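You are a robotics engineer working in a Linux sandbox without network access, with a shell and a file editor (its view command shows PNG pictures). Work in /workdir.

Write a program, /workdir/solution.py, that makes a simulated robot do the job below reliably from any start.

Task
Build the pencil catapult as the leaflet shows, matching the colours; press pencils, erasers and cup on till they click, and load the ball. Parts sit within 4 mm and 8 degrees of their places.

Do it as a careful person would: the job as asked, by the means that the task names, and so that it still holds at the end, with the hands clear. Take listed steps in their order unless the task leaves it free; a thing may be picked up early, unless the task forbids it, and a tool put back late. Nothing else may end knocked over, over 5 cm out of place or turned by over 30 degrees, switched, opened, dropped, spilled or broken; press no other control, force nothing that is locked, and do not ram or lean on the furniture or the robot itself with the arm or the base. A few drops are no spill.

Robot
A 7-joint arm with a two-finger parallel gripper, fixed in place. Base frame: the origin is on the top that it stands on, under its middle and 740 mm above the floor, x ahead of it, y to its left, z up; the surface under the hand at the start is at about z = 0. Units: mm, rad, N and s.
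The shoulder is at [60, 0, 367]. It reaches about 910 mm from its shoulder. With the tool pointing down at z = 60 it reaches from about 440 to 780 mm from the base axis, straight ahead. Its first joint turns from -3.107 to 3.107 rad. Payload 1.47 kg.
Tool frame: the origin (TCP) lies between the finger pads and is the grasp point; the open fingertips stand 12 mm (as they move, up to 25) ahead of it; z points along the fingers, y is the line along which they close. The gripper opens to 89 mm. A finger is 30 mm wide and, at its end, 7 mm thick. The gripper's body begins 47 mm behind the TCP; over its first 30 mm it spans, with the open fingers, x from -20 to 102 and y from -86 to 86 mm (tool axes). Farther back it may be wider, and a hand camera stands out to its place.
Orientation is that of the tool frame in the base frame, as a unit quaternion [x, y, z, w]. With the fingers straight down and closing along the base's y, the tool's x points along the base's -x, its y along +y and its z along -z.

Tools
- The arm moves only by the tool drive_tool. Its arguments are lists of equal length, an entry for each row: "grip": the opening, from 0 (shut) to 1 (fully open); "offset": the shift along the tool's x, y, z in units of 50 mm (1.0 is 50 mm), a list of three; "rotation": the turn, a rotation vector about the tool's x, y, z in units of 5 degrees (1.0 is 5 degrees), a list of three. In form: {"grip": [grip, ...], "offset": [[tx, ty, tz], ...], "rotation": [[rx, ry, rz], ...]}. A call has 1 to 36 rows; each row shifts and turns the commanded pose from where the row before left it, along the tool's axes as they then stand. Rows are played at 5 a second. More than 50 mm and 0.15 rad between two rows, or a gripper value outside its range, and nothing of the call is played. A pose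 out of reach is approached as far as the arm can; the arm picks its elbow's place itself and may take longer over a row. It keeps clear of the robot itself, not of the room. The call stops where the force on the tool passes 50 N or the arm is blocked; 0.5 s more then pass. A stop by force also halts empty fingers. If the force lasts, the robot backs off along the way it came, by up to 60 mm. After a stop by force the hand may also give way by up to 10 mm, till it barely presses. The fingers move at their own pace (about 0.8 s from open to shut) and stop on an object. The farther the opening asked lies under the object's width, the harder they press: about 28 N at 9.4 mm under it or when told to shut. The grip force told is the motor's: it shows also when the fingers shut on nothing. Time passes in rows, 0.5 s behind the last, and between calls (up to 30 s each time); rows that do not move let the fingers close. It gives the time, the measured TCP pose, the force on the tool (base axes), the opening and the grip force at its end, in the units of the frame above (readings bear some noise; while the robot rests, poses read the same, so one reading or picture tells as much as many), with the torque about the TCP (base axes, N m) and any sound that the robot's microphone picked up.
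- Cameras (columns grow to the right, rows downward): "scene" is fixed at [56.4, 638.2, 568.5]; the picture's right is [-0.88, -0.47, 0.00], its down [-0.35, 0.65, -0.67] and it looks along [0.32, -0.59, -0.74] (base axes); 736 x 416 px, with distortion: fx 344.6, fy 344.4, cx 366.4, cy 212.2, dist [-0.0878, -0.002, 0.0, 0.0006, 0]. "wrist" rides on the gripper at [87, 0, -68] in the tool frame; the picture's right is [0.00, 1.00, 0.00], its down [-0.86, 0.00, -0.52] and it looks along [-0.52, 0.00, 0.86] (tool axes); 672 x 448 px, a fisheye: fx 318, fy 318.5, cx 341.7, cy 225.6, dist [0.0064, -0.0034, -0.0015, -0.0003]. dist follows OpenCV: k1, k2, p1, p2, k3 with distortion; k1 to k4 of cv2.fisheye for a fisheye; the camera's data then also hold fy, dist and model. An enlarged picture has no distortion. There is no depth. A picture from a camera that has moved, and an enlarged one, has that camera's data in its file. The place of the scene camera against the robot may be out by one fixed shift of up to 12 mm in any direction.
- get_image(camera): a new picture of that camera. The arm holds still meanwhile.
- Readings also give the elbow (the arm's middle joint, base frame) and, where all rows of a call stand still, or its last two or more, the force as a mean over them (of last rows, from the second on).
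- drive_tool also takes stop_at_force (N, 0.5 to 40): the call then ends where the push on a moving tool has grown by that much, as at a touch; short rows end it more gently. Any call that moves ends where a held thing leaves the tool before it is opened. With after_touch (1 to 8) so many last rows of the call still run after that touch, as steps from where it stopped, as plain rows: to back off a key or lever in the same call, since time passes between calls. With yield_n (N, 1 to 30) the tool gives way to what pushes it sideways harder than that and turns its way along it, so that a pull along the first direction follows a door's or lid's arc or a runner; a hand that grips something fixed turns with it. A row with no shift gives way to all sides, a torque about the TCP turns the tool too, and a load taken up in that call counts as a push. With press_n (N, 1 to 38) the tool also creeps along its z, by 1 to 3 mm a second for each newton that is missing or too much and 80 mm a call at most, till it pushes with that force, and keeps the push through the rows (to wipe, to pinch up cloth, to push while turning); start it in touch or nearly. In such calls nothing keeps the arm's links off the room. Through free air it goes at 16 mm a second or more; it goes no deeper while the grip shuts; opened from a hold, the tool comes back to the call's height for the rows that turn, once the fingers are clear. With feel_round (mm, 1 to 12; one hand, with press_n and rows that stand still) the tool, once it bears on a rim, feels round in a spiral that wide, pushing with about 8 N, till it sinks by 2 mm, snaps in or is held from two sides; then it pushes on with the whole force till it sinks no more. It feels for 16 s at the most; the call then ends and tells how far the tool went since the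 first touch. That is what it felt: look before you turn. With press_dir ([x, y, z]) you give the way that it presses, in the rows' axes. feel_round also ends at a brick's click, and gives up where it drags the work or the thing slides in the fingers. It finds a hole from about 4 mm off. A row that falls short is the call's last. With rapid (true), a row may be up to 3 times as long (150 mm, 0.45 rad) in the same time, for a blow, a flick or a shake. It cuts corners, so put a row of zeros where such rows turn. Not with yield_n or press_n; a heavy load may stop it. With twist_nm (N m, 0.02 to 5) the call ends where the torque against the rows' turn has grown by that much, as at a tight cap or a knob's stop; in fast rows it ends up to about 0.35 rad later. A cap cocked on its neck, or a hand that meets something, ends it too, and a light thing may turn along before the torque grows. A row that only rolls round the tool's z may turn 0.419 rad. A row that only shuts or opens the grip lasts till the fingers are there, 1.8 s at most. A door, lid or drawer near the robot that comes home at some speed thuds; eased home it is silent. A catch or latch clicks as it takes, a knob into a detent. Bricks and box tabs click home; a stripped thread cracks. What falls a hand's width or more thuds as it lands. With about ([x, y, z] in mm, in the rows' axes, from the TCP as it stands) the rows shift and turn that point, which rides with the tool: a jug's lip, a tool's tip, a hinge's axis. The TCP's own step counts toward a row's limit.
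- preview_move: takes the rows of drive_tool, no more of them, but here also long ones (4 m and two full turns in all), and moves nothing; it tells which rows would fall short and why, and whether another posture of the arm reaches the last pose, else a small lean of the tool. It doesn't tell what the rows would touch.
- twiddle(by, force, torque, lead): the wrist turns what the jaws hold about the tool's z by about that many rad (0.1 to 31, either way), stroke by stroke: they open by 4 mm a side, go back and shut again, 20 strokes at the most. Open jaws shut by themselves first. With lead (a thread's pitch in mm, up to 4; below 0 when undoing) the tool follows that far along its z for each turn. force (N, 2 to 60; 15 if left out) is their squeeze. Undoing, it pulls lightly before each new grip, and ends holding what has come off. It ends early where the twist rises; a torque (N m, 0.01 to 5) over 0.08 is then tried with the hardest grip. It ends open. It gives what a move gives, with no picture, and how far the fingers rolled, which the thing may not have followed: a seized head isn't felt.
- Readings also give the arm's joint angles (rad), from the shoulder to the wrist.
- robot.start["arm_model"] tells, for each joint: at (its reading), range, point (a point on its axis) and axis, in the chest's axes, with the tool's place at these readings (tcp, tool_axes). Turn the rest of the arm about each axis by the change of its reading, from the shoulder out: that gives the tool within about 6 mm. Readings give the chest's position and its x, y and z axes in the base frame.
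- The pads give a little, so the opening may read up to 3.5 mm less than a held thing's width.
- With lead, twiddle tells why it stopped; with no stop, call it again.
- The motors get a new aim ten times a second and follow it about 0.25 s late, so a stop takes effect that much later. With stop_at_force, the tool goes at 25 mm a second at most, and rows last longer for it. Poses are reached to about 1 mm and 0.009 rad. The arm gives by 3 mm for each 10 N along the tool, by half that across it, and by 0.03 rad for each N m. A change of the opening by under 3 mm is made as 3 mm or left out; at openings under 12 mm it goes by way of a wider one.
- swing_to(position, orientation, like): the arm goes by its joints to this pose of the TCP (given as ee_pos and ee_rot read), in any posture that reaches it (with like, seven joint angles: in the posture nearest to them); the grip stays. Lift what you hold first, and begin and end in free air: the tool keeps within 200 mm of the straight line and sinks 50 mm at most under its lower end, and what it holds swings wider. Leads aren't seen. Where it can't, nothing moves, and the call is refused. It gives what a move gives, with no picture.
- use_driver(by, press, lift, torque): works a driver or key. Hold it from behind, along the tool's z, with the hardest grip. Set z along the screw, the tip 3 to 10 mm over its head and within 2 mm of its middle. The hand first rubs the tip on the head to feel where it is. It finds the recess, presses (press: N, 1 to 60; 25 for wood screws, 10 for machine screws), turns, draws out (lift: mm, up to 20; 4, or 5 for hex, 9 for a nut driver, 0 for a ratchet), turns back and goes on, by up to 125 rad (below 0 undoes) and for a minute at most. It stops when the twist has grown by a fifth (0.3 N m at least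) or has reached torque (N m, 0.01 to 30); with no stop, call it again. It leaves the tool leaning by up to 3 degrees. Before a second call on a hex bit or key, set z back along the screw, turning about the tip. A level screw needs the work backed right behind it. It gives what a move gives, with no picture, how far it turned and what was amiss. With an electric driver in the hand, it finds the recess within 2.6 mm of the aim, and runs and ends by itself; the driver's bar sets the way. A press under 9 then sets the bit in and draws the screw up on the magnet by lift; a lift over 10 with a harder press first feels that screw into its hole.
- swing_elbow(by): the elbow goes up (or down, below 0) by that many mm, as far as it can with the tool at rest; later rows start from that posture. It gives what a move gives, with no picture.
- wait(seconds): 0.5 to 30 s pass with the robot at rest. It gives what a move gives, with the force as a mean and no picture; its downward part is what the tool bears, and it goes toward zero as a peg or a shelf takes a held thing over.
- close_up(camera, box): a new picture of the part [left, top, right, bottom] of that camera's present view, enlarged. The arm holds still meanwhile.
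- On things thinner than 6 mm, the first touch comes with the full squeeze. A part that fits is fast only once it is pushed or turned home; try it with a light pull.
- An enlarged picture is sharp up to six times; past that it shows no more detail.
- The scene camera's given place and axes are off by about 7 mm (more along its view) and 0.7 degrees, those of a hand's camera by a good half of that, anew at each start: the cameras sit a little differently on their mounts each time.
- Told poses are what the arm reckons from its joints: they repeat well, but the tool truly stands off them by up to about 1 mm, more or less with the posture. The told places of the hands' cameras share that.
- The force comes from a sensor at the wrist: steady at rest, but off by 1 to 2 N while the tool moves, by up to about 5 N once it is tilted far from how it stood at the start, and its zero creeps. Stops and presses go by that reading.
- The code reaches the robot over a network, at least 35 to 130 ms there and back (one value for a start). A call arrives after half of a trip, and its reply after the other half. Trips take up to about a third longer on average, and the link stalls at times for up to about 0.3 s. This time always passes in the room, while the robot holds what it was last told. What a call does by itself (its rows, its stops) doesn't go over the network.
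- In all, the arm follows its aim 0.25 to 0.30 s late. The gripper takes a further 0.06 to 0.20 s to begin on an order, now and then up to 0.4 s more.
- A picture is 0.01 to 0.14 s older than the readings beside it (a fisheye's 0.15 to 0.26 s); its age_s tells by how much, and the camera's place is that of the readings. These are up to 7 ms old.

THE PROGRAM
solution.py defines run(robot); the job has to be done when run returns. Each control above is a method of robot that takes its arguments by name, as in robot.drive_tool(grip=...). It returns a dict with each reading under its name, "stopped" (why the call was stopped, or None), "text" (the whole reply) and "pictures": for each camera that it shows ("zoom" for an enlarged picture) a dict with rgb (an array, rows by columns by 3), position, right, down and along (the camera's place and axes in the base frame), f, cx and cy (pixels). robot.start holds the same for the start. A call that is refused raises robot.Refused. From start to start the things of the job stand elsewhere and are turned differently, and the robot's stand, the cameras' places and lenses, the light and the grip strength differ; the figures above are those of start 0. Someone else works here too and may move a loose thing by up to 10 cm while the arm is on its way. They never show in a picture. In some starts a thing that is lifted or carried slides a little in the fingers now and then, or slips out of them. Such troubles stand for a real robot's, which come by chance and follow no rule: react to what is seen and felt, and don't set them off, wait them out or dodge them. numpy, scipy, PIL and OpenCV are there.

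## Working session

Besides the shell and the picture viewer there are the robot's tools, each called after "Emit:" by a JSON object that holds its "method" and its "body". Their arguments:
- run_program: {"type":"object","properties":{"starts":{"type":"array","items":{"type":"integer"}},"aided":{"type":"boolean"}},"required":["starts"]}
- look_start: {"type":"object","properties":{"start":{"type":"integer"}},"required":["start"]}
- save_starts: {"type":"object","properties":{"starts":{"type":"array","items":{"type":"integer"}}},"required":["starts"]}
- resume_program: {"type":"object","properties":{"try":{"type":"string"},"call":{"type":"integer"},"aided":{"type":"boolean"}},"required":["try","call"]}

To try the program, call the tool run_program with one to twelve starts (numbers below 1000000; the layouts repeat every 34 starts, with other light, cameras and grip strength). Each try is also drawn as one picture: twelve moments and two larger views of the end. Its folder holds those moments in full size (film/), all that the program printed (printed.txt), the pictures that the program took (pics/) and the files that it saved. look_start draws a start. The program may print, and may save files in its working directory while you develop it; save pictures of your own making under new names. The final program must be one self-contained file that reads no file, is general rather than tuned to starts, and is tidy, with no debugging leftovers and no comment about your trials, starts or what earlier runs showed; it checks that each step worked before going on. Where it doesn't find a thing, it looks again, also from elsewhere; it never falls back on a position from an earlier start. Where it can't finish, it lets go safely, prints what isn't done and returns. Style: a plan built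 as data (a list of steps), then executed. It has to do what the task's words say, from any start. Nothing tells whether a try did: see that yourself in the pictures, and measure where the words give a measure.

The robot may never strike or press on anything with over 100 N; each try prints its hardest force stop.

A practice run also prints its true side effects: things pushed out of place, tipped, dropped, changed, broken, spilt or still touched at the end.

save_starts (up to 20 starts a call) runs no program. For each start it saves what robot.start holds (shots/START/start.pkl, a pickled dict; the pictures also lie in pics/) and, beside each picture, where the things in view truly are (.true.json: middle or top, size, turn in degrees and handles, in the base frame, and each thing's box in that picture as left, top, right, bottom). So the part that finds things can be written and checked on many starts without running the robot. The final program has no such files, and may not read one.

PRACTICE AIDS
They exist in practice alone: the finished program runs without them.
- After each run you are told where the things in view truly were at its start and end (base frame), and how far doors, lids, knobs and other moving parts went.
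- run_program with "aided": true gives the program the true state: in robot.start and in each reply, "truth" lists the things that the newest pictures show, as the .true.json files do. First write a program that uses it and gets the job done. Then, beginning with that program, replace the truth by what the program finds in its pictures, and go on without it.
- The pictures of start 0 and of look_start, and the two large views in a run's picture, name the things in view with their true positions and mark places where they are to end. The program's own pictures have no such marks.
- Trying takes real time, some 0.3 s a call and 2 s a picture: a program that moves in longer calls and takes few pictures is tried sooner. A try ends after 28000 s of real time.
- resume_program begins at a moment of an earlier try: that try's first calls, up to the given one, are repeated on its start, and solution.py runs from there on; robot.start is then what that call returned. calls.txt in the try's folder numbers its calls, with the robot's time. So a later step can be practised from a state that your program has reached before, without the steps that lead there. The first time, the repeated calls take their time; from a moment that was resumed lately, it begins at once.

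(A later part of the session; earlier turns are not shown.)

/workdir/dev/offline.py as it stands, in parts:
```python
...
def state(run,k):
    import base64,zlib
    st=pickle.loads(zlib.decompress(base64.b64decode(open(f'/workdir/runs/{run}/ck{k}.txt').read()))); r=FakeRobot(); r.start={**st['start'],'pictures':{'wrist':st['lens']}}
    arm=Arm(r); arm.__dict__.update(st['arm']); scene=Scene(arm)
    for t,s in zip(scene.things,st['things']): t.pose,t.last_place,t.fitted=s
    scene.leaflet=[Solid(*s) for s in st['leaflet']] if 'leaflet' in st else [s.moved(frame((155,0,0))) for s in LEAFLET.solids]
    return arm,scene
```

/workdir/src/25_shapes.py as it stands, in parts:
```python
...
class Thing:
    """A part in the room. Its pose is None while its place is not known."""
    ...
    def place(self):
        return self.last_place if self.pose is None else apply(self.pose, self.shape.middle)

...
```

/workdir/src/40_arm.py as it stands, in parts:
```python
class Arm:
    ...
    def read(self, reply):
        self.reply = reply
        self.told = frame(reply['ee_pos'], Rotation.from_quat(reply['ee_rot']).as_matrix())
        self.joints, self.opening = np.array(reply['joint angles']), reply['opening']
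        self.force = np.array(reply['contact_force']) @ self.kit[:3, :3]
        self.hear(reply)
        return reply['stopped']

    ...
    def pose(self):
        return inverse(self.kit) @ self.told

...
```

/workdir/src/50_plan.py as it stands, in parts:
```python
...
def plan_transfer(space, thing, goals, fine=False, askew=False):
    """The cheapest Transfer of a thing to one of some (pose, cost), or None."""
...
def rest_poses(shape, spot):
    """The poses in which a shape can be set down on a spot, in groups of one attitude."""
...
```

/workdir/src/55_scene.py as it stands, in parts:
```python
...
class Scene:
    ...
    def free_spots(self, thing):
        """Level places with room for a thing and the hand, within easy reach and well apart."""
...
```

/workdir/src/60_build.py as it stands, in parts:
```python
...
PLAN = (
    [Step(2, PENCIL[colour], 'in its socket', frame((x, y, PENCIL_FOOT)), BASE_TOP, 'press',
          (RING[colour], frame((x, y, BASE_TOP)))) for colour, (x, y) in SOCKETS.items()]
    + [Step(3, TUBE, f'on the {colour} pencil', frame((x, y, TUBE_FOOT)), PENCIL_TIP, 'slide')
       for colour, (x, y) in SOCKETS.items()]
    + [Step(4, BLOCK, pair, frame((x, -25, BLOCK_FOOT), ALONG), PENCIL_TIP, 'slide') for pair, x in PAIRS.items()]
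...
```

```bash
cd /workdir && cat src/40_arm.py && cat src/55_scene.py
```

```text
class Arm:
    """Drives the robot in the kit's frame, and holds the calibration."""
    FELL_SHORT = 'the arm fell short'

    def __init__(self, robot):
        self.robot, self.model = robot, Kinematics(robot.start)
        self.kit = np.eye(4)
        self.camera_error = np.eye(4)
        self.gains = np.ones(3)
        self.grip = robot.start['opening']
        self.load = None
        self.clicks = 0
        self.shunned = []
        self.read(robot.start)
        self.aim = self.told
        self.lens = robot.start['pictures']['wrist']
        self.mount = inverse(self.told) @ camera_pose(self.lens)

    def read(self, reply):
        self.reply = reply
        self.told = frame(reply['ee_pos'], Rotation.from_quat(reply['ee_rot']).as_matrix())
        self.joints, self.opening = np.array(reply['joint angles']), reply['opening']
        self.force = np.array(reply['contact_force']) @ self.kit[:3, :3]
        self.hear(reply)
        return reply['stopped']

    def hear(self, reply):
        self.clicks += bool(re.search('heard:.*(snap|click)', reply['text']))
        return reply

    @property
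    def pose(self):
        return inverse(self.kit) @ self.told

    @property
    def commanded(self):
        return inverse(self.kit) @ self.aim

    def rows(self, goal, step):
        """Rows from the commanded pose straight to a goal in the base frame."""
        way, spin = goal[:3, 3] - self.aim[:3, 3], rotvec(self.aim[:3, :3].T @ goal[:3, :3])
        count = int(min(32, max(1, np.ceil(norm(way) / step), np.ceil(norm(spin) / 0.12))))
        axes = [self.aim[:3, :3] @ Rotation.from_rotvec(spin * k / count).as_matrix() for k in range(count)]
        return dict(offset=[(way @ a / count / 50).tolist() for a in axes],
                    rotation=[(np.degrees(spin) / count / 5).tolist()] * count,
                    grip=[self.grip / FULL_OPENING] * count)

    def drive(self, rows, rest=0, **guards):
        for name, still in (('offset', [0, 0, 0]), ('rotation', [0, 0, 0]), ('grip', self.grip / FULL_OPENING)):
            rows[name] = rows.get(name, []) + [still] * rest
        stopped = self.read(self.robot.drive_tool(**rows, **guards))
        self.aim = self.told if stopped else self.aim
        return stopped

    def line(self, goal, step=40, rest=0, **guards):
        """Moves straight to a pose; gives the reason if the move was stopped."""
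        goal = self.kit @ goal
        stopped = self.drive(self.rows(goal, step), rest, **guards)
        if norm(goal[:3, 3] - self.told[:3, 3]) > 5 + 0.6 * norm(self.force):
            stopped = stopped or self.FELL_SHORT
        self.aim = self.told if stopped else goal
        return stopped

    def feel_round(self, radius, force):
        self.drive({}, rest=3, press_n=force, feel_round=radius, press_dir=(-self.told[2, :3]).tolist())
        self.aim = self.told

    def swing(self, joints, goal=None):
        """Goes to a posture by the joints; False if the robot finds no way."""
        goal = self.model.forward(joints)[0][0] if goal is None else self.kit @ goal
        try:
            reply = self.robot.swing_to(position=goal[:3, 3].tolist(), like=joints.tolist(),
                                        orientation=Rotation.from_matrix(goal[:3, :3]).as_quat().tolist())
        except self.robot.Refused:
            return False
        stopped = self.read(reply)
        self.aim = self.told if stopped or norm(goal[:3, 3] - self.told[:3, 3]) > 3 else goal
        if stopped:
            raise Trouble(f'a swing was stopped: {stopped}')
        return True

        self.grip = float(np.clip(opening, 0, FULL_OPENING))
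        return self.drive({}, rest=1)

    @property
    def holding(self):
        return self.opening > self.grip + 3

    def pause(self, seconds=0.5):
        self.read(self.robot.wait(seconds=seconds))

    def picture(self):
        return View(self.hear(self.robot.get_image(camera='wrist'))['pictures']['wrist'], self)

    def close_up(self, points):
        """An enlarged picture around some points."""
        wide = View(self.lens, self, self.told @ self.mount)
        pixels = wide.project(points)
        size = np.array(wide.rgb.shape[1::-1])
        half = np.clip(np.ptp(pixels, axis=0).max() / 2 + 14, 56, 190)
        middle = np.clip((pixels.min(0) + pixels.max(0)) / 2, half, size - half)
        reply = self.robot.close_up(camera='wrist', box=[int(v) for v in (*(middle - half), *(middle + half))])
        return View(self.hear(reply)['pictures']['zoom'], self)


class Space:
    """Judges postures and finds ways through the free space among given solids."""

    def __init__(self, arm, solids):
        self.arm, self.model = arm, arm.model
        self.to_kit, self.margin = inverse(arm.kit), 14
        stand = [s.moved(self.to_kit) for s in STAND]
        self.solids = Obstacles(list(solids) + stand)
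        self.for_elbow = Obstacles(list(solids) + stand[:2] + stand[5:])

    def hand_gap(self, pose, opening):
        return Hand.clearance(self.solids, pose, opening)

    def side_gap(self, pose, opening):
        """The hand's gap to what is beside it rather than under it."""
        return self.hand_gap(shifted(pose, 2.5 * UP), opening)

    def arm_gap(self, joints):
        (balls, own), radii = self.model.links(joints), self.model.LINK_RADII
        balls = apply(self.to_kit, balls)
        return min(own, self.for_elbow.clearance(balls[:5], radii[:5], 40),
                   self.solids.clearance(balls[5:], radii[5:], 40))

    def serves(self, joints, gap=4):
        """Whether a posture keeps the arm clear, and away from those that the robot could not take."""
        return (all(abs(joints - shunned)[:6].max() > reach for shunned, reach in self.arm.shunned)
                and self.arm_gap(joints) > gap)

    def sees(self, pose, points):
        """Whether the hand camera has most of some points in sight with the tool at a pose."""
        return self.solids.hides(apply(pose, self.arm.mount[:3, 3]), points).mean() < 0.4

    def postures(self, poses):
        """For each pose, the distinct postures that reach it with the arm clear."""
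        found = []
        for options in self.model.postures([self.arm.kit @ p for p in poses]):
            distinct = [q for k, q in enumerate(options) if all(abs(q - r).max() > 0.3 for r in options[:k])]
            found.append([q for q in distinct if self.serves(q)])
        return found

    def follow(self, pose, joints):
        """The posture that a straight move from a near posture ends in, or None."""
        (found,), (good,) = self.model.solve((self.arm.kit @ pose)[None], [joints], 0, 14)
        return found if good and abs(found - joints).max() < 1.3 else None

    def path(self, start, end):
        """Postures along the swing between two, with the tool's poses."""
        joints = np.linspace(start, end, 4 + int(abs(end - start).max() / 0.07))
        return joints, self.to_kit @ self.model.forward(joints)[0]

    def is_free(self, start, end):
        """Whether the swing between two postures keeps its distance, more so in its middle."""
        arm, (path, poses) = self.arm, self.path(start, end)
        for shunned, reach in arm.shunned:
            apart = abs(path - shunned)[:, :6].max(1)
            if apart.min() < min(reach, 0.9 * apart[0]):
                return False
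        for k in sorted(range(1, len(path) - 1), key=lambda k: k % 4):
            need = self.margin * min(1, 0.14 + norm(poses[[0, -1], :3, 3] - poses[k, :3, 3]).min() / 47)
            if self.arm_gap(path[k]) < need or self.hand_gap(poses[k], arm.opening) < need:
                return False
            if arm.load is not None and self.solids.clearance(apply(poses[k], arm.load)) < need:
                return False
        return True

    def is_direct(self, start, end):
        """Whether the tool stays near enough to the straight line for the robot to make the swing in one."""
        places = self.path(start, end)[1][:, :3, 3]
        return (norm(places - np.linspace(places[0], places[-1], len(places))).max() < 150
                and places[:, 2].min() > places[[0, -1], 2].min() - 35)

    def ways_up(self, pose, by):
        """Poses above a pose: straight up, and also toward the middle of the arm's reach."""
        outward = (pose[:3, 3] - self.to_kit[:3, 3]) * [1, 1, 0]
        return [shifted(pose, by * (UP + slant * np.sign(480 - norm(outward)) * unit(outward)))
                for slant in (0, 0.5, -0.5)]

    def raised(self, joints, by):
        for pose in self.ways_up(self.to_kit @ self.model.forward(joints)[0][0], by):
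            found = self.follow(pose, joints)
            if found is not None and self.serves(found) and self.is_free(joints, found):
                return found
        return None

    def step_clear(self):
        """Moves straight up and toward the middle of the arm's reach, where more ways are open."""
        arm = self.arm
        goal = self.ways_up(arm.pose, 90)[1]
        way = np.linspace(arm.pose, goal, 8)[1:]
        if arm.pose[2, 3] < 300 and all(self.hand_gap(pose, arm.opening) > 3 for pose in way):
            arm.line(goal, stop_at_force=6)

    def route(self, goal):
        """Postures to swing through to a goal posture: direct, else over the top, else by the middle."""
        start = self.arm.joints
        if self.is_free(start, goal):
            return [goal]
        ups, downs = ([q] + [r for r in (self.raised(q, by) for by in (60, 120, 190)) if r is not None]
                      for q in (start, goal))
        pairs = sorted(itertools.product(range(len(ups)), range(len(downs))), key=sum)

        def through(i, middle, j):
            return [ups[i]] * (i > 0) + middle + [downs[j]] * (j > 0) + [goal]

        for i, j in pairs[1:]:
            if self.is_free(ups[i], downs[j]):
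                return through(i, [], j)
        dice = np.random.default_rng(0)
        for scatter in np.linspace(0, 1, 30):
            middle = (start + goal) / 2
            middle[[1, 2, 3, 5]] = 0, 0, 2.0, 1.0
            middle += scatter * dice.uniform(-1, 1, 7) * (0.5, 0.5, 0.2, 0.5, 1, 0.7, 1.5)
            middle = np.clip(middle, *(self.model.range + (0.15, -0.15)).T)
            i = next((i for i, q in enumerate(ups) if self.is_free(q, middle)), None)
            j = None if i is None else next((j for j, q in enumerate(downs) if self.is_free(middle, q)), None)
            if j is not None:
                return through(i, [middle], j)
        return None

    def move(self, joints, pose=None):
        """Swings to a posture, in parts if need be; False if the robot cannot get there."""
        arm = self.arm
        if self.is_direct(arm.joints, joints) and arm.swing(joints, pose):
            return True
        if abs(joints - arm.joints).max() > 0.6:
            return self.move((arm.joints + joints) / 2) and self.move(joints, pose)
        pose, start = self.to_kit @ self.model.forward(joints)[0][0] if pose is None else pose, arm.pose
        if not arm.line(pose) and norm(arm.pose - pose)[:3].max() < 3:
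            return True
        arm.line(start)
        if abs(joints - arm.joints)[:6].max() > 0.12:
            arm.shunned.append((joints, 0.6 * abs(joints - arm.joints)[:6].max()))
        return False

    def travel(self, pose, joints):
        """Goes to a pose by a free route; by a narrower one if there is none, or the robot refuses a part of it."""
        for attempt, self.margin in enumerate((14, 14, 8, 14, 8, 4)):
            if not self.serves(joints, 0):
                break
            if attempt == 3:
                self.step_clear()
            route = self.route(joints)
            if route and all(self.move(stop, pose if stop is joints else None) for stop in route):
                return
        if abs(joints - self.arm.joints)[:6].max() > 0.25:
            self.arm.shunned.append((joints, 0.15))
        raise Trouble('no free way to the next pose')

    def look_at(self, points, distance, dislike):
        """Brings the camera to where it sees the points, at the least of dislike(tool axes, line of sight)."""
        arm, points = self.arm, np.atleast_2d(points)
        options = []
        for yaw, tilt in itertools.product(range(0, 360, 20), (-25, -12, 0, 15, 30, 45, 60)):
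            axes = pointing_down(yaw, tilt)
            sight = axes @ arm.mount[:3, :3] @ unit([0, -0.1, 1])
            eye = points.mean(0) - sight * distance
            unseen = self.solids.hides(eye, points).mean()
            options.append((frame(eye - axes @ arm.mount[:3, 3], axes), dislike(axes, sight) + 8 * unseen))
        ranked = [(cost + self.model.strain(q) + 0.4 * abs(q - arm.joints).max(), pose, q)
                  for (pose, cost), postures in zip(options, self.postures([p for p, _ in options])) for q in postures]
        ranked.sort(key=lambda option: option[0])
        for _, pose, joints in itertools.islice((r for r in ranked if self.hand_gap(r[1], arm.opening) > 12), 8):
            try:
                self.travel(pose, joints)
            except Trouble:
                continue
            arm.pause()
            return
        raise Trouble('no place to look from')


def find_kit(arm):
    """Places the kit's frame roughly, from the start's pictures or else by looking round from high up."""
    pictures = arm.robot.start['pictures']

    def views():
        yield View(pictures['wrist'], arm)
        yield View(pictures['scene'], arm, on_hand=False)
        x, y, z = arm.pose[:3, 3]
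        arm.line(shifted(arm.pose, max(0, 370 - z) * UP))
        space, first = Space(arm, FLOORS[:1]), np.degrees(np.arctan2(y, x))
        for bearing in sorted(range(-150, 151, 30), key=lambda b: abs(b - first / 2)):
            pose = frame(turn(UP, bearing) @ [430, 0, 380], pointing_down(bearing + 135, 15))
            for joints in space.postures([pose])[0][:1]:
                if arm.swing(joints, pose):
                    arm.pause()
                    yield arm.picture()

    for view in views():
        kit = spot_sockets(view)
        if kit is not None:
            arm.kit = kit
            return
    raise Trouble('the kit is nowhere in sight')


# ----------------------------------------------------------------------- keeping track of the parts

KIT_CONTENTS = [*PENCIL.values(), THROWER, KEEPER, KEEPER, BLOCK, BLOCK, CUP, *ERASER.values(), *[TUBE] * 4, BALL]
# Where the tray's own holders and rests would carry a part: first guesses, to be borne out by the pictures.
CRADLES = {**{PENCIL[colour]: [frame((x, y, TRAY_TOP))] for colour, (x, y) in HOLDERS.items()},
           **{shape: [frame((x, y, TRAY_TOP)) for x, y in PEGS if (x > 0) == (shape is TUBE)]
              for shape in (TUBE, *ERASER.values())},
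           KEEPER: [frame((-50, y, 19), turn(UP, 90)) for y in (-205, 205)],
           THROWER: [frame((-116.7, -20, 27.5), turn(UP, 90))]}
WORK_AREA = np.array([(-290, -420, 2), (200, 480, 62)])
# Each look: the spot on the table, the camera's distance, and how the line of sight leans along x and y.
SURVEY = [((-150, 0), 280, (-0.3, 0)), ((-120, -250), 290, (-0.4, 0)), ((-20, -290), 290, (0, -0.15)),
          ((90, -270), 290, (0.35, -0.35)), ((80, 300), 300, (0.4, 0.4)), ((-20, 310), 300, (0, 0.2)),
          ((-140, 270), 290, (-0.4, 0.2))]


class Scene:
    """Knows where the parts are, and looks for them."""

    def __init__(self, arm):
        self.arm = arm
        self.things = [Thing(shape) for shape in KIT_CONTENTS]
        self.leaflet = [solid.moved(frame((LEAFLET_FOOT - 10, y, 0))) for solid in LEAFLET.solids for y in (-55, 55)]

    def solids(self, *but):
        parts = [solid for thing in self.things if thing not in but for solid in thing.solids]
        return FLOORS + FIXTURES + ROOM + self.leaflet + parts

    def space(self, *but):
        return Space(self.arm, self.solids(*but))

    def screens(self, *but):
        return self.space(*but).solids

    def missing(self):
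        return [thing for thing in self.things if thing.pose is None]

    def free_spots(self, thing):
        """Level places with room for a thing and the hand, within easy reach and well apart."""
        spots = slab(np.arange(-260, 120, 15), np.arange(-380, 440, 15), [0])
        spots[:, 2] = floor_height(spots)
        around = circle(np.ptp(thing.shape.corners, axis=0).max() / 2 + 8, 0, 12)
        spots = spots[(floor_height(spots[:, None] + around) == spots[:, 2:]).all(1) & (spots[:, 2] < BASE_TOP)]
        solids = Obstacles(self.screens(thing).solids[len(FLOORS):])
        room = np.minimum(solids.distances(spots + 6 * UP).min(0), solids.distances(spots + 70 * UP).min(0) - 40)
        merit = np.minimum(room, 75) - abs(norm(apply(self.arm.kit, spots)[:, :2]) - 530) / 8
        chosen = []
        for k in np.argsort(-merit):
            if room[k] > 25 and len(chosen) < 2 and all(norm(spots[k] - other) > 110 for other in chosen):
                chosen.append(spots[k])
        return chosen

    def look(self, target, distance, dislike):
        """A picture of a spot, with the hand well above anything that may lie about unseen."""
        unseen = [box(*WORK_AREA.T[:2], (0, 48))] + [rod(x, y, 6, (0, 116)) for x, y in HOLDERS.values()]
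        Space(self.arm, self.solids() + unseen).look_at(target, distance, dislike)
        return self.arm.picture()

    def look_closely(self, points, sights):
        """Brings the camera near some points, to look at them aslant and along none of the given sights."""
        self.space().look_at(points[::max(1, len(points) // 12)], 190, lambda _, sight: (
            abs(angle(sight, -UP) - 38) / 10 + sum(3 * np.exp(-(angle(sight, other) / 40) ** 2) for other in sights)))

    def tour(self, looks, twist=0):
        views = []
        for (x, y), distance, lean in looks:
            wanted = (*lean, -1) + turn(UP, twist) @ EX * 0.4 * bool(twist)
            try:
                views.append(self.look(np.array([x, y, 52.]), distance - 40,
                                       lambda _, sight: angle(sight, wanted) / 10))
            except Trouble:
                continue
        return views

    def set_up(self):
        """Calibrates on the sockets, seen from four sides, and maps all the parts."""
        arm, views, used = self.arm, [], []
        for steepness in (10, 32, 32, 32):
            def dislike(axes, sight):
                return (abs(angle(sight, -UP) - steepness) / 10
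                        + sum(3 * np.exp(-(angle(axes[:, 0], other) / 60) ** 2) for other in used))
            views.append(self.look(np.array([0, -25, 52.]), 205, dislike))
            used.append(arm.pose[:3, 0])
            with contextlib.suppress(Trouble):
                calibrate(arm, views)
        calibrate(arm, views, with_fingers=True)
        bare, colours = slab((-45, -12, 12, 45), (-95, -25, 35), [BASE_TOP]), []
        for view in views:
            pixels = view.project(bare)
            seen = view.contains(pixels) & ~view.screened(bare, self.screens())
            colours += list(sample(view.rgb, pixels[None])[0][seen])
        arm.gains = (146, 148, 122) / np.median(colours, 0)
        views += self.tour(SURVEY)
        self.place_leaflet(views)
        self.search(views, *WORK_AREA)
        if self.missing():
            self.search(views + self.tour(SURVEY, 90), *WORK_AREA)

    def place_leaflet(self, views):
        """Narrows the room that is kept for the leaflet down to where it is seen."""
        starts = [frame((LEAFLET_FOOT + x, y, 0)) for x in (-8, 8) for y in range(-60, 61, 30)]
        fit = max((fit_shape(LEAFLET, start, views, None, (24, 14, 8, 4, 2), (20, 20, 0.1, 0.1, 0.1, 5), start)
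                   for start in starts), key=lambda fit: fit.support)
        if fit.support > 0.5:
            self.leaflet = [solid.moved(fit.pose) for solid in LEAFLET.solids]

    def search(self, views, low, high):
        """Looks in the views, within a box, for the parts whose places are not known."""
        for thing in self.missing():
            for pose in CRADLES.get(thing.shape, ()):
                if all(norm(other.pose[:3, 3] - pose[:3, 3]) > 5 for other in self.things if other.pose is not None):
                    fit = fit_shape(thing.shape, pose, views, self.screens(), (4, 2, 1), (3, 3, 1, 2, 2, 3),
                                    resting=True)
                    if fit.support > 0.6 and fit.count > 40 and thing.pose is None:
                        thing.pose = fit.pose
        if not views or not self.missing():
            return
        volume, hunches = Volume(views, self.screens().solids, low, high), []
        for shape in dict.fromkeys(thing.shape for thing in self.missing()):
            wanted, screens = [thing for thing in self.missing() if thing.shape is shape], self.screens()

            def rating(fit):
                return fit.merit(shape) + 0.5 * volume.score(shape, fit.pose)

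            fits = [fit_shape(shape, pose, views, screens, (7, 4, 2, 1.2), (6, 6, 4, 15, 15, 15), resting=True)
                    for pose in volume.guesses(shape, screens.solids, 4 * len(wanted) + 6)]
            for fit in sorted(fits, key=rating, reverse=True):
                if wanted and fit.count > 30 and rating(fit) > 0.7 and self.is_possible(shape, fit.pose):
                    fit = fit_loose(shape, fit.pose, views, screens, 0.86)
                    if fit.support > 0.62 and rating(fit) > 0.97 and self.is_possible(shape, fit.pose):
                        wanted.pop().settle(fit.pose)
                    elif all(norm(apply(fit.pose, shape.middle) - other.place) > 15
                             for other in hunches if other.shape is shape):
                        hunches.append(Thing(shape, fit.pose))
        for thing in self.missing():
            self.follow_up(thing, [hunch.pose for hunch in hunches if hunch.shape is thing.shape])

    def is_possible(self, shape, pose):
        """Whether a shape at a pose rests on something, and lies in nothing."""
        around = self.screens()
        return ((around.nearest(apply(pose, shape.core)) < -1).mean() < 0.1
                and around.nearest(apply(pose, shape.skin)).min() < 5)

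    def follow_up(self, thing, poses):
        """Looks closely at the first few poses at which a missing thing may have been seen."""
        for pose in [pose for pose in poses if self.is_possible(thing.shape, pose)][:2]:
            thing.pose, last_place = pose, thing.last_place
            with contextlib.suppress(Trouble):
                self.inspect(thing, 0.78)
                return
            thing.pose, thing.last_place = None, last_place

    def find(self, thing):
        """Looks for a lost thing: around its last place, then everywhere, then from other sides."""
        if thing.pose is None and thing.last_place is not None:
            x, y, _ = thing.last_place
            views = self.tour([((x, y), 270, (0.3 * a, 0.3 * b)) for a, b, _ in circle(1, 0, 3)])
            self.search(views, (x - 160, y - 160, 2), (x + 160, y + 160, 130))
        for twist in (0, 210):
            if thing.pose is None:
                self.search(self.tour(SURVEY + [((0, 0), 280, (0.3, 0))], twist), *WORK_AREA)
        if thing.pose is None:
            thing.last_place = None

    def check(self, view, *but):
        """Notes which of the loose things near the camera are no longer where they were."""
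        for thing in self.things:
            if thing.pose is not None and not thing.fitted and thing not in but and norm(thing.place - view.eye) < 330:
                fit = fit_shape(thing.shape, thing.pose, [view], self.screens(thing), (2.5, 1.2), (1, 1, 1, 2, 2, 2))
                if fit.count >= 20 and fit.support < 0.25:
                    thing.lose()

    def inspect(self, thing, least=0.62):
        """Refits a loose thing from two sides."""
        corners, views = apply(thing.pose, thing.shape.corners), []
        for _ in range(2):
            self.look_closely(corners, [thing.place - view.eye for view in views])
            views.append(self.arm.close_up(corners))
        self.measure(thing, views, least)

    def measure(self, thing, views, least=0.62):
        """Refits a loose thing in close views, where it needs at least some support."""
        fit = fit_loose(thing.shape, thing.pose, views, self.screens(thing), 0.88)
        if fit.support < least or fit.worst < 0.35:
            thing.lose()
            raise Trouble(f'the {thing.shape.name} is not where it was')
        thing.settle(fit.pose)
```

```bash
cd /workdir && cat src/25_shapes.py src/20_kit.py && cat dev/offline.py && cat dev/mc.py && cat mk.sh build.sh
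```

```text
# -------------------------------------------------------------------------------------- the parts

@dataclass
class Grip:
    """A way to grip. The fingers close along the pose's y on a line along its z, within span.

    reaches: how far the pads may stand out beyond that line; None lays it across their middle.
    """
    pose: np.ndarray
    width: float
    span: tuple
    reaches: tuple


@dataclass
class Rim:
    """An edge on a level face that looks up (side 1) or down (-1), with the colour on its left as seen."""
    path: np.ndarray
    side: int
    colour: str


def round_rim(radius, z, side, colour, x=0):
    """The edge of a disc, or with a radius below 0, of a hole."""
    loop = circle(abs(radius), z, x=x)[::int(-side * np.sign(radius))]
    return Rim(np.vstack([loop, loop[:1]]), side, colour)


@dataclass(eq=False)
class Shape:
    """A kind of part, upright in its own frame.

    hulls: its convex pieces, as (corners, colour). rims: its Rims. solids: the room it takes.
    spins: in how many turns about z it looks the same. reversible: whether it does so upside down.
    tips: whether it also rests steadily when tipped over about its y.
    crown: for a push fit, the opening at which the fingertips can press on its top.
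    soft: whether a grip flattens it. slews: whether fingers that close on it askew turn it into line.
    """
    name: str
    colour: str
    hulls: list
    rims: list
    solids: list
    grips: list
    spins: int = 24
    reversible: bool = False
    tips: bool = True
    crown: float = 0
    soft: bool = False
    slews: bool = False

    def __post_init__(self):
        self.corners = np.vstack([corners for corners, _ in self.hulls])
        self.middle = (self.corners.min(0) + self.corners.max(0)) / 2
        self.skin = np.vstack([solid.skin(4) for solid in self.solids])
        self.core = np.vstack([solid.grown(-2).skin(4) for solid in self.solids])
        self.round = self.spins > 2

    def squeezed_width(self, width):
        return width - min(8, 0.3 * width) * self.soft

    def squeezed(self, way, share):
        """The shape as it looks when pressed to a share of its width along a direction."""
        def press(points):
            return points - (1 - share) * np.outer((points - self.middle) @ way, way)

        return replace(self, hulls=[(press(corners), colour) for corners, colour in self.hulls],
                       rims=[replace(rim, path=press(rim.path)) for rim in self.rims])

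    def about_middle(self, axes):
        return frame(self.middle - axes @ self.middle, axes)

    def variants(self, pose):
        """The poses that look like the given one; a round part's first has its y level."""
        if self.round and abs(pose[2, 2]) < 0.999:
            pose = pose @ frame(axes=turn(UP, np.degrees(np.arctan2(pose[2, 1], pose[2, 0]))))
        flips = [np.eye(3), turn(EX, 180)][:1 + self.reversible]
        return [pose @ self.about_middle(turn(UP, 360 * k / self.spins) @ flip)
                for k in range(self.spins) for flip in flips]


def turned(*profile, x=0):
    return np.vstack([circle(radius, z, x=x) for radius, z in profile])


def slab(x, y, z):
    return np.array(list(itertools.product(x, y, z)), float)


def lengthwise(z):
    return frame((0, 0, z), turn(EY, 90))


def sleeve_grips(width, span, height):
    """Across a short cylinder, or else from end to end."""
    return [Grip(frame(), width, span, (None, 7, 4.5)),
            Grip(frame((0, 0, height / 2), turn(EX, 90)), height, (-7, 7), (7, 5))]


def pencil(colour):
    hulls = [(turned((5.35, 0), (5.35, 87.8)), colour), (turned((5, 87.8), (2.6, 97.2)), 'cork'),
             (turned((2.6, 97.2), (1.1, 103.2)), colour)]
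    solids = [rod(0, 0, 5.4, (0, 92)), rod(0, 0, 3.8, (92, 98)), rod(0, 0, 2.2, (98, 103.5))]
    grips = [Grip(frame(), 10.4, span, (None, 4)) for span in ((38, 87), (0, 50))]
    return Shape(f'{colour} pencil', colour, hulls, [], solids, grips)


def eraser(colour):
    hulls = [(turned((8.45, 0), (8.45, 28.5), (4, 36.5)), colour)]
    solids = [rod(0, 0, 8.3, (0, 31)), rod(0, 0, 6, (31, 36.5))]
    return Shape(f'{colour} eraser', colour, hulls, [round_rim(-5.8, 0, -1, colour)], solids,
                 sleeve_grips(16.4, (3, 28), 36.5), soft=True, slews=True)


def bar(name, colour, height, pieces, grips, reversible):
    rims = [round_rim(-6.1, z, side, colour, x) for x in (-28, 28) for z, side in ((0, -1), (height, 1))]
    if len(pieces) > 1:
        rims += [Rim(slab([-4.3 * s], (10 * s, -10 * s), [height]), 1, colour) for s in (1, -1)]
    return Shape(name, colour, [(slab(x, (-11, 11), z), colour) for x, z in pieces], rims,
                 [box((-43, 43), (-11, 11), (0, height))], grips, 2, reversible, tips=height > 12)


def throwing_arm():
    beam, hub = ((-74.6, 123.3), (-8, 8), (-4.2, 4.6)), ((-8.7, 8.7), (-22.8, 22.8), (-6.1, 6.1))
    hulls = [(slab(*beam), 'wood'), (slab(*hub), 'wood'), (turned((11.1, 4.6), (11.1, 8.1), x=-63.3), 'red'),
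             (turned((3.7, -50.5), (3.7, 50.5)) @ turn(EX, 90).T, 'yellow')]
    solids = [box(*beam), box(*hub), box((-3.7, 3.7), (-52, 52), (-3.7, 3.7)),
              rod(-63.3, 0, 11.1, (4.6, 8.1)), rod(ARM_PEG[0], 0, 3.1, (4.6, 11.4))]
    rims = [round_rim(11.1, 8.1, 1, 'red', -63.3), round_rim(3.1, 11.4, 1, 'cork', ARM_PEG[0])]
    grips = [Grip(lengthwise(3), 16, (12, 66), (9, 6.5))]
    return Shape('throwing arm', 'wood', hulls, rims, solids, grips, 1, tips=False)


def leaflet():
    """The leaning sheet, known by its edges and by the plan view that is printed on it."""
    lean = frame(axes=turn(EY, 28))
    plan_view = apply(lean, slab([0], (-190.5, -63), (12, 82.5)))
    edges = apply(lean, np.array([(0, -210, 180), (0, -210, 0), (0, 210, 0), (0, 210, 180)]))
    solids = [box((-1, 4), (-213, 213), (0, 300)).moved(lean), box((21, 186), (-200, 200), (0, 20))]
    return Shape('leaflet', 'white', [(plan_view, 'wood')], [Rim(edges, 1, 'white')], solids, [])


ARM_PEG = np.array([109.4, 0, 4.6])
PENCIL, ERASER = ({colour: make(colour) for colour in SOCKETS} for make in (pencil, eraser))
TUBE = Shape('tube', 'black', [(turned((8.85, 0), (8.85, 35.6)), 'black')],
             [round_rim(6.1, 0.5, -1, 'bore'), round_rim(6.1, 35.1, 1, 'bore')], [rod(0, 0, 8.8, (0, 35.6))],
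             sleeve_grips(17.4, (3, 35), 35.6), reversible=True, slews=True)
BLOCK = bar('block', 'wood', 17.5, [((-43, -4.3), (0, 17.5)), ((4.3, 43), (0, 17.5)), ((-4.3, 4.3), (0, 8.5))],
            [Grip(lengthwise(12), 22, (-43.5, 43.5), (9, 6, 3)),
             Grip(lengthwise(8.75) @ frame(axes=turn(UP, 90)), 17.5, (-43.5, 43.5), (8,))], False)
KEEPER = bar('keeper', 'white', 8, [((-43, 43), (0, 8))],
             [Grip(lengthwise(6.5), 22, (-43.5, 43.5), (4.5,)),
              Grip(lengthwise(4) @ frame(axes=turn(UP, 90)), 8, (-43.5, 43.5), (8,))], True)
THROWER, LEAFLET = throwing_arm(), leaflet()
CUP = Shape('cup', 'orange', [(turned((15.9, 0), (15.9, 20)), 'orange')],
            [round_rim(-13.5, 20, 1, 'orange'), round_rim(-3.4, 0, -1, 'orange')], [rod(0, 0, 16, (0, 20))],
            [Grip(frame(), 31.8, (4, 19), (None, 9))], crown=22)
BALL = Shape('ball', 'cork', [(turned(*(11.3 * circle(1, 0, 24)[:13, 1::-1])), 'cork')], [],
             [rod(0, 0, 7, (-11, 11)), rod(0, 0, 11, (-6, 6))], [Grip(frame(), 22.4, (-5, 4), (None, 7))],
             tips=False)

RING = {colour: Shape(f'{colour} socket', colour, [(turned((RING_RADIUS, -0.1), (RING_RADIUS, 0)), colour)], [],
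                      [rod(0, 0, RING_RADIUS, (-5, 0))], []) for colour in SOCKETS}


@dataclass(eq=False)
class Thing:
    """A part in the room. Its pose is None while its place is not known."""
    shape: Shape
    pose: np.ndarray = None
    last_place: np.ndarray = None
    fitted: bool = False

    @property
    def place(self):
        return self.last_place if self.pose is None else apply(self.pose, self.shape.middle)

    @property
    def solids(self):
        return [] if self.pose is None else [solid.moved(self.pose) for solid in self.shape.solids]

    def settle(self, pose):
        self.pose = frame(pose[:3, 3]) if self.shape is BALL else pose

    def lose(self):
        self.last_place, self.pose, self.fitted = self.place, None, False


# ------------------------------------------------------------------ the kit and its surroundings

TRAY_TOP, BASE_TOP, PENCIL_TIP = 11, 28, 118
SOCKETS = {'blue': (36, -53), 'green': (36, 3), 'yellow': (-36, -53), 'red': (-36, 3)}
RING_RADIUS, LEAFLET_FOOT = 13.85, 155
HOLDERS = {'blue': (95, 240), 'green': (95, -240), 'yellow': (95, -180), 'red': (95, 180)}
PEGS = [(x, s * y) for x, y in ((85, 300), (30, 300), (-130, 180), (-130, 240)) for s in (1, -1)]
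FLOORS = [box((-900, 360), (-600, 630), (-40, 0)),
          box((-169, 129.5), (-349, 349), (0, TRAY_TOP)),
          box((-60, 60), (-110, 110), (TRAY_TOP, BASE_TOP))]
RESTS = ([box((-65, -35), (s * y - 5, s * y + 5), (TRAY_TOP, 19)) for y in (191, 219) for s in (1, -1)]
         + [box((-132, -102), (y - 5, y + 5), (TRAY_TOP, 23.3)) for y in (-64.5, 64.5)]
         + [box((-71.5, 71.5), y, (TRAY_TOP, 21)) for y in ((-121.5, -78), (-12, 12), (78, 121.5))])
NEST = [box((-14, 14), (9.5, 14), (0, 4)).moved(frame((-65, -299, TRAY_TOP), turn(UP, yaw)))
        for yaw in range(0, 360, 90)]
FIXTURES = (RESTS + NEST + [box((-16, 16), (74, 95), (BASE_TOP, 72))]
            + [box((x - 13, x + 13), (y - 13, y + 13), (TRAY_TOP, 30.5)) for x, y in HOLDERS.values()]
            + [rod(x, y, 5, (TRAY_TOP, 23)) for x, y in PEGS])
ROOM = [box((-74, 207), (-580, -384), (0, 90), rounding=15),
        box((360, 500), (-900, 900), (0, 1500)), box((-900, 500), (630, 800), (0, 1500))]
STAND = [box((-200, 141), (-132, 217), (74, 100)), rod(0, 0, 116, (0, 74)),
         rod(60, 0, 64, (100, 125)), rod(60, 0, 50, (125, 250)),
         rod(60, 0, 70, (250, 430)), rod(-95, 168, 50, (100, 1200))]


def over_work(points):
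    """Whether any of the points is over the base's sockets or its post."""
    return bool(((abs(points[:, 0]) < 55) & (abs(points[:, 1] - 15) < 90)).any())


def floor_height(points):
    return np.max([(s.pose[2, 3] + s.half[2]) * (abs(points[..., :2] - s.pose[:2, 3]) <= s.half[:2]).all(-1)
                   for s in FLOORS], 0)


import os,pickle,glob,sys
_d=os.getcwd(); os.chdir('/tmp')
for f in sorted(glob.glob('/workdir/src/*.py')): exec(compile(open(f).read(),f,'exec'))
os.chdir(_d)
np.set_printoptions(precision=2, suppress=True, linewidth=200)
class FakeRobot: pass
def load(path):
    d=pickle.load(open(path if path.endswith('.pkl') else path+'/rec.pkl','rb')); r=FakeRobot(); r.start=d['start']; arm=Arm(r)
    arm.kit=d['kit']; arm.camera_error=d['error']; arm.gains=d.get('gains',arm.gains); arm.mount=d.get('mount',arm.mount)
    class Lazy:
        def __len__(s): return len(d['views'])
        def __getitem__(s,k):
            if isinstance(k,slice): return [s[i] for i in range(len(s))[k]]
            v=d['views'][k]; p=dict(v['picture'])
            if p['rgb'].ndim<3: p['rgb']=cv2.imdecode(p['rgb'],1)
            arm.told=v['tool']; arm.opening=v['opening']; w=View(p,arm,on_hand=v['on_hand']); w.raw=p; w.clock=v['clock']; return w
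    return arm,Lazy(),d
def bright(v,S=1):
    im=(255*np.clip(v.raw['rgb'][:,:,::-1]/220.,0,1)**0.75).astype(np.uint8)
    return np.ascontiguousarray(cv2.resize(im,None,fx=S,fy=S,interpolation=cv2.INTER_CUBIC) if S!=1 else im)
def dots(im,uv,col,S=1,r=1):
    for u in np.atleast_2d(uv): cv2.circle(im,tuple(int(x) for x in np.clip((u*S+(S-1)/2)*16,-1e6,1e6)),int(r*16),col,-1,cv2.LINE_AA,4)
def tile(ims,cols,out='/workdir/tmp/m.png'):
    H=max(i.shape[0] for i in ims);W=max(i.shape[1] for i in ims); ims=[np.pad(i,((0,H-i.shape[0]),(0,W-i.shape[1]),(0,0))) for i in ims]
    while len(ims)%cols: ims.append(ims[0]*0)
    cv2.imwrite(out,np.vstack([np.hstack(ims[k:k+cols]) for k in range(0,len(ims),cols)]))

def overlay(v,shape,pose,screens=None,size=400,margin=None):
    pts,nor,*rng=outline(shape,pose,v,screens); im=bright(v)
    uv=v.project(apply(pose,pts)) if len(pts) else np.zeros((0,2))
    c=v.project(apply(pose,shape.corners)); mid=(c.min(0)+c.max(0))/2; half=min(np.ptp(c,axis=0).max()*0.62+(margin or 0),340)
    S=size/(2*half); M=np.array([[S,0,size/2-mid[0]*S],[0,S,size/2-mid[1]*S]])
    im=cv2.warpAffine(im,M,(size,size),flags=cv2.INTER_CUBIC)
    if len(pts):
        sc=v.mm_per_pixel(apply(pose,shape.middle)); off,s=edge_scores(v,uv,nor,*rng,1/sc); good=(s*(abs(off*sc)<0.45+0.7*sc)).max(1)
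        for p,n,g in zip(uv*S+M[:,2],nor,good):
            dots(im,p,(0,255,0) if g>0.35 else (0,255,255) if g>0.15 else (0,0,255),r=1.2)
    return im

def state(run,k):
    import base64,zlib
    st=pickle.loads(zlib.decompress(base64.b64decode(open(f'/workdir/runs/{run}/ck{k}.txt').read()))); r=FakeRobot(); r.start={**st['start'],'pictures':{'wrist':st['lens']}}
    arm=Arm(r); arm.__dict__.update(st['arm']); scene=Scene(arm)
    for t,s in zip(scene.things,st['things']): t.pose,t.last_place,t.fitted=s
    scene.leaflet=[Solid(*s) for s in st['leaflet']] if 'leaflet' in st else [s.moved(frame((155,0,0))) for s in LEAFLET.solids]
    return arm,scene
# Monte Carlo of dropped parts through the planner: mc.py seed0 seed1
exec(open('/workdir/dev/offline.py').read())
import time
RUNS=[f'023_start{s}' for s in (2,3,4,5,10,13,15,16,17,18)]+[f'021_start{s}' for s in (0,1,6,7,8,9,11)]
def sample_drop(seed):
    rng=np.random.default_rng(seed); run=RUNS[seed%len(RUNS)]; k=int(rng.integers(19)); step=PLAN[k]; shape=step.shape
    arm,scene=state(run,k); arm.shunned=[]; arm.joints=np.array([1,0.3,0,2.2,0,0.8,0.]); arm.load=None
    scene.find=scene.inspect=lambda t: None
    loose=[t for t in scene.things if t.shape is shape and not t.fitted and t.pose is not None]
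    if not loose: return None
    thing=min(loose,key=lambda t: norm(t.place-step.goal[:3,3])); s=rng.choice([0,1,rng.random()],p=[.35,.2,.45])
    xy=(thing.place*(1-s)+step.goal[:3,3]*s)[:2]+rng.normal(0,22,2)
    yaw=turn(UP,rng.uniform(0,360))
    if shape is BALL: axes=np.eye(3)
    elif shape is THROWER: axes=yaw@turn(EX,rng.choice([0,0,180]))
    elif shape.round: axes=yaw@turn(EY,90 if shape in PENCIL.values() else rng.choice([0,180,90,90,90]) if shape in (TUBE,CUP) else rng.choice([0,90,90,90]))
    else: axes=yaw@turn(EX,rng.choice([0,180] if shape is KEEPER else [0,0,90,180,270]))
    around=scene.screens(thing)
    for r in np.arange(0,120,1.5):
        for a in rng.permutation(12):
            p=np.r_[xy+r*np.array([np.cos(a*np.pi/6),np.sin(a*np.pi/6)]),0]; pose=grounded(shape,p,axes)
            if around.nearest(apply(pose,shape.skin)).min()>-0.5:
                thing.pose=pose; scene.things=[t for t in scene.things if t.pose is not None and (t is thing or t.shape is not shape or t.fitted)]+[Thing(shape,t.pose,None,True) for t in loose if t is not thing]
                return run,k,arm,scene,thing
def solve(seed):
    S=sample_drop(seed)
    if S is None: return
    run,k,arm,scene,thing=S; b=Builder(arm,scene); t=time.time(); txt=f"{seed} {run} {thing.shape.name} {thing.place.round()} z{thing.pose[:3,2].round(1)} x{thing.pose[:3,0].round(1)}"; n=0
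    for n in range(5):
        try: p=b.choose(PLAN[k])
        except Trouble:
            t1=time.time(); sh=plan_shove(scene.space(),scene.space(thing),thing); txt+=f' SHOVE {sh and (sh[1].round(),sh[0].tool[:3,2].round(1))} {time.time()-t1:.0f}s'
            if sh is None or n>1: print('FAIL',n,txt,f'{time.time()-t:.0f}s',flush=True); return
            thing.pose=grounded(thing.shape,thing.place+sh[1],thing.pose[:3,:3]); b.misses=0; continue
        thing.pose=p.place.part; arm.joints=p.place.joints
        if p.last: break
    print('ok',n,txt,f'{time.time()-t:.0f}s',flush=True)
if __name__=='__main__':
    for s in (range(int(sys.argv[1]),int(sys.argv[2])) if len(sys.argv)==3 else map(int,sys.argv[1].split(','))): solve(s)
#!/bin/bash
# mk.sh [until] [run ckpt]: dev build, optionally resumed
cd /workdir; ./build.sh main $EXTRA
[ -n "$1" ] && echo "UNTIL=$1" >> solution.py
[ -n "$2" ] && echo "RESUME='$(cat runs/$2/ck$3.txt)'" >> solution.py && grep "checkpoint $3 " runs/$2/log.txt
true
#!/bin/bash
cd /workdir; cat src/*.py > solution.py
if [ -n "$1" ]; then cat dev/common.py >> solution.py; for f in "$@"; do cat dev/$f.py >> solution.py; done; fi
python3 -m py_compile solution.py
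```

```bash
cd /workdir && export OMP_NUM_THREADS=1 && cat > tmp/d22c.py <<'E'
exec(open('/workdir/dev/offline.py').read())
import time
arm,scene=state('027_start22',16); step=PLAN[16]; arm.shunned=[]; arm.load=None
th=[t for t in scene.things if t.shape is step.shape][0]
print(th.place, th.pose[:3,2], arm.kit)
space=scene.space(th); spots=scene.free_spots(th); print(spots)
rests=[]
for sp in spots:
  for g in rest_poses(th.shape,sp):
    for p in g:
        w=plan_transfer(space,Thing(th.shape,p),step.goals)
        print(p[:3,2].round(1), w and round(w.cost,1))
        if w: rests.append((p,w.cost))
for opts in ({},dict(fine=True),dict(askew=True),dict(askew=True,fine=True)):
    t=time.time(); w=plan_transfer(space,th,rests,**opts); print(opts,w and (w.cost,w.pick.tool,w.place.part),time.time()-t)
E
python3 tmp/d22c.py; python3 tmp/d22b.py
```

```text
[-132.45 -342.04   19.09] [-0.23 -0.97 -0.  ] [[  1.    -0.     0.   283.16]
 [  0.     1.     0.   394.79]
 [  0.     0.     1.     0.21]
 [  0.     0.     0.     1.  ]]
[array([-230.,  130.,    0.]), array([-260.,  250.,    0.])]
[0. 0. 1.] 3.1
[1. 0. 0.] 6.7
[0.7 0.7 0. ] 8.0
[0. 1. 0.] 11.2
[-0.7  0.7  0. ] 11.3
[-1.  0.  0.] 11.3
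[-0.7 -0.7  0. ] 7.5
[-0. -1.  0.] 6.9
[ 0.7 -0.7  0. ] 7.5
[0. 0. 1.] 3.2
[1. 0. 0.] 7.2
[0.7 0.7 0. ] 11.2
[0. 1. 0.] 11.2
[-0.7  0.7  0. ] 11.3
[-1.  0.  0.] 11.4
[-0.7 -0.7  0. ] 7.6
[-0. -1.  0.] 6.4
[ 0.7 -0.7  0. ] 7.0
{} None 1.9333415031433105
{'fine': True} None 10.653705358505249
{'askew': True} (np.float64(21.341555763447797), array([[  -0.37,   -0.67,   -0.64, -116.67],
       [  -0.34,    0.74,   -0.58, -327.89],
       [   0.86,    0.  ,   -0.5 ,   38.08],
       [   0.  ,    0.  ,    0.  ,    1.  ]]), array([[   0.  ,   -0.71,    0.71, -242.9 ],
       [  -0.  ,    0.71,    0.71,  117.1 ],
       [  -1.  ,   -0.  ,    0.  ,    8.45],
       [   0.  ,    0.  ,    0.  ,    1.  ]])) 1.7702646255493164
{'askew': True, 'fine': True} (np.float64(21.436390801361718), array([[  -0.37,   -0.67,   -0.64, -114.63],
       [  -0.34,    0.74,   -0.58, -326.05],
       [   0.86,    0.  ,   -0.5 ,   38.59],
       [   0.  ,    0.  ,    0.  ,    1.  ]]), array([[   0.  ,   -0.71,    0.71, -242.9 ],
       [  -0.  ,    0.71,    0.71,  117.1 ],
       [  -1.  ,   -0.  ,    0.  ,    8.45],
       [   0.  ,    0.  ,    0.  ,    1.  ]])) 14.002206563949585
[array([ 0.12, -0.99, -0.  ]), array([-0.55, -0.84, -0.  ]), array([ 0.37, -0.93, -0.  ]), array([-0.74, -0.67, -0.  ]), array([ 0.6, -0.8, -0. ]), array([-0.89, -0.45, -0.  ])]
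probe ok 421 [-165, -135, -120, -105, -90, -75, -60, -45, -30, 15, 60, 75, 105, 120, 135, 150, 165]
posture ok 409
(150.0, 84) 3.7 [-116. -328.   41.] [-0.64 -0.58 -0.5 ] [-0.37 -0.34  0.86] fits True ways 2 [40.0, 40.0, 40.0, 40.0] True (4.0, [-20.0, 0.0, 6.0])
(150.0, 132) 2.5 [-113. -332.   41.] [-0.77 -0.39 -0.5 ] [-0.45 -0.23  0.86] fits True ways 0 [40.0, 40.0, 40.0, 40.0] False (2.5, [66.0, -482.0, 45.0])
(135.0, 132) 0.0 [-117. -334.   43.] [-0.63 -0.32 -0.71] [-0.63 -0.32  0.7 ] fits True ways 0 [40.0, 40.0, 40.0, 40.0] False (0.0, [66.0, -482.0, 45.0])
(-165.0, 95) -0.2 [-117. -333.   33.] [-0.76 -0.59 -0.25] [ 0.03  0.36 -0.93] fits True ways 0 [27.1, 27.1, 27.1] False (-23.9, [-270.0, 15.0, -20.0])
(-165.0, 24) -0.3 [-131. -340.   36.] [-0.53 -0.81 -0.26] [ 0.14  0.22 -0.97] fits True ways 0 [-4.9, -4.9, -4.9, -46.6] False (-23.7, [-270.0, 15.0, -20.0])
(-120.0, 120) -0.3 [-120. -336.   42.] [-0.44 -0.22 -0.87] [ 0.77  0.39 -0.5 ] fits True ways 0 [40.0, 40.0, 40.0, 40.0] False (-0.3, [-313.0, -352.0, 87.0])
(120.0, 132) -0.3 [-120. -336.   42.] [-0.44 -0.22 -0.87] [-0.77 -0.39  0.5 ] fits True ways 0 [11.6, 40.0, 11.8, 12.6] False (-0.3, [-313.0, -352.0, 87.0])
(-165.0, 120) -0.3 [-116. -334.   36.] [-0.86 -0.44 -0.26] [ 0.23  0.12 -0.97] fits True ways 0 [27.1, 27.1, 27.1, 27.1] False (-23.7, [-270.0, 15.0, -20.0])
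(150.0, 82) -0.4 [-115. -341.   38.] [-0.81 -0.39 -0.44] [-0.08 -0.66  0.75] fits True ways 0 [40.0, 40.0, 40.0, 40.0] False (-7.0, [-52.0, -333.0, 22.0])
(135.0, 83) -0.5 [-118. -338.   42.] [-0.65 -0.33 -0.69] [-0.41 -0.61  0.68] fits True ways 0 [40.0, 40.0, 40.0, 40.0] False (-0.5, [-313.0, -352.0, 87.0])
probe ok 2707 [-172.5, -165.0, -157.5, -135.0, -127.5, -120.0, -112.5, -105.0, -97.5, -90.0, -82.5, -75.0, -67.5, -60.0, -52.5, -45.0, -37.5, -30.0, -22.5, 7.5, 15.0, 52.5, 60.0, 67.5, 75.0, 97.5, 105.0, 112.5, 120.0, 127.5, 135.0, 142.5, 150.0, 157.5, 165.0]
posture ok 2668
(150.0, 84) 3.7 [-116. -328.   41.] [-0.64 -0.58 -0.5 ] [-0.37 -0.34  0.86] fits True ways 2 [40.0, 40.0, 40.0, 40.0] True (4.0, [-20.0, 0.0, 6.0])
(150.0, 132) 2.5 [-113. -332.   41.] [-0.77 -0.39 -0.5 ] [-0.45 -0.23  0.86] fits True ways 0 [40.0, 40.0, 40.0, 40.0] False (2.5, [66.0, -482.0, 45.0])
(157.5, 84) 1.7 [-128. -338.   38.] [-0.69 -0.62 -0.39] [-0.29 -0.26  0.92] fits True ways 0 [40.0, 40.0, 40.0] False (1.7, [-52.0, -333.0, 22.0])
(157.5, 132) 1.4 [-118. -335.   39.] [-0.82 -0.42 -0.39] [-0.34 -0.17  0.92] fits True ways 0 [40.0, 40.0, 40.0, 40.0] False (1.4, [66.0, -482.0, 45.0])
(142.5, 132) 0.9 [-114. -332.   40.] [-0.71 -0.36 -0.61] [-0.55 -0.28  0.79] fits True ways 0 [40.0, 40.0, 40.0, 40.0] False (0.9, [66.0, -482.0, 45.0])
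(142.5, 84) 0.6 [-117. -328.   40.] [-0.59 -0.53 -0.61] [-0.46 -0.41  0.79] fits True ways 0 [40.0, 40.0, 40.0, 40.0] False (0.6, [-313.0, -352.0, 87.0])
(142.5, 83) 0.6 [-117. -336.   41.] [-0.69 -0.41 -0.59] [-0.32 -0.56  0.76] fits True ways 0 [40.0, 40.0, 40.0, 40.0] False (1.0, [-20.0, 0.0, 6.0])
(135.0, 132) 0.0 [-117. -334.   43.] [-0.63 -0.32 -0.71] [-0.63 -0.32  0.7 ] fits True ways 0 [40.0, 40.0, 40.0, 40.0] False (0.0, [66.0, -482.0, 45.0])
(-127.5, 120) -0.0 [-121. -336.   42.] [-0.54 -0.27 -0.8 ] [ 0.71  0.36 -0.61] fits True ways 0 [40.0, 40.0, 40.0, 40.0] False (-0.0, [66.0, -482.0, 45.0])
(127.5, 132) -0.0 [-121. -336.   42.] [-0.54 -0.27 -0.8 ] [-0.71 -0.36  0.61] fits True ways 0 [37.4, 40.0, 37.5, 40.0] False (-0.0, [66.0, -482.0, 45.0])
```

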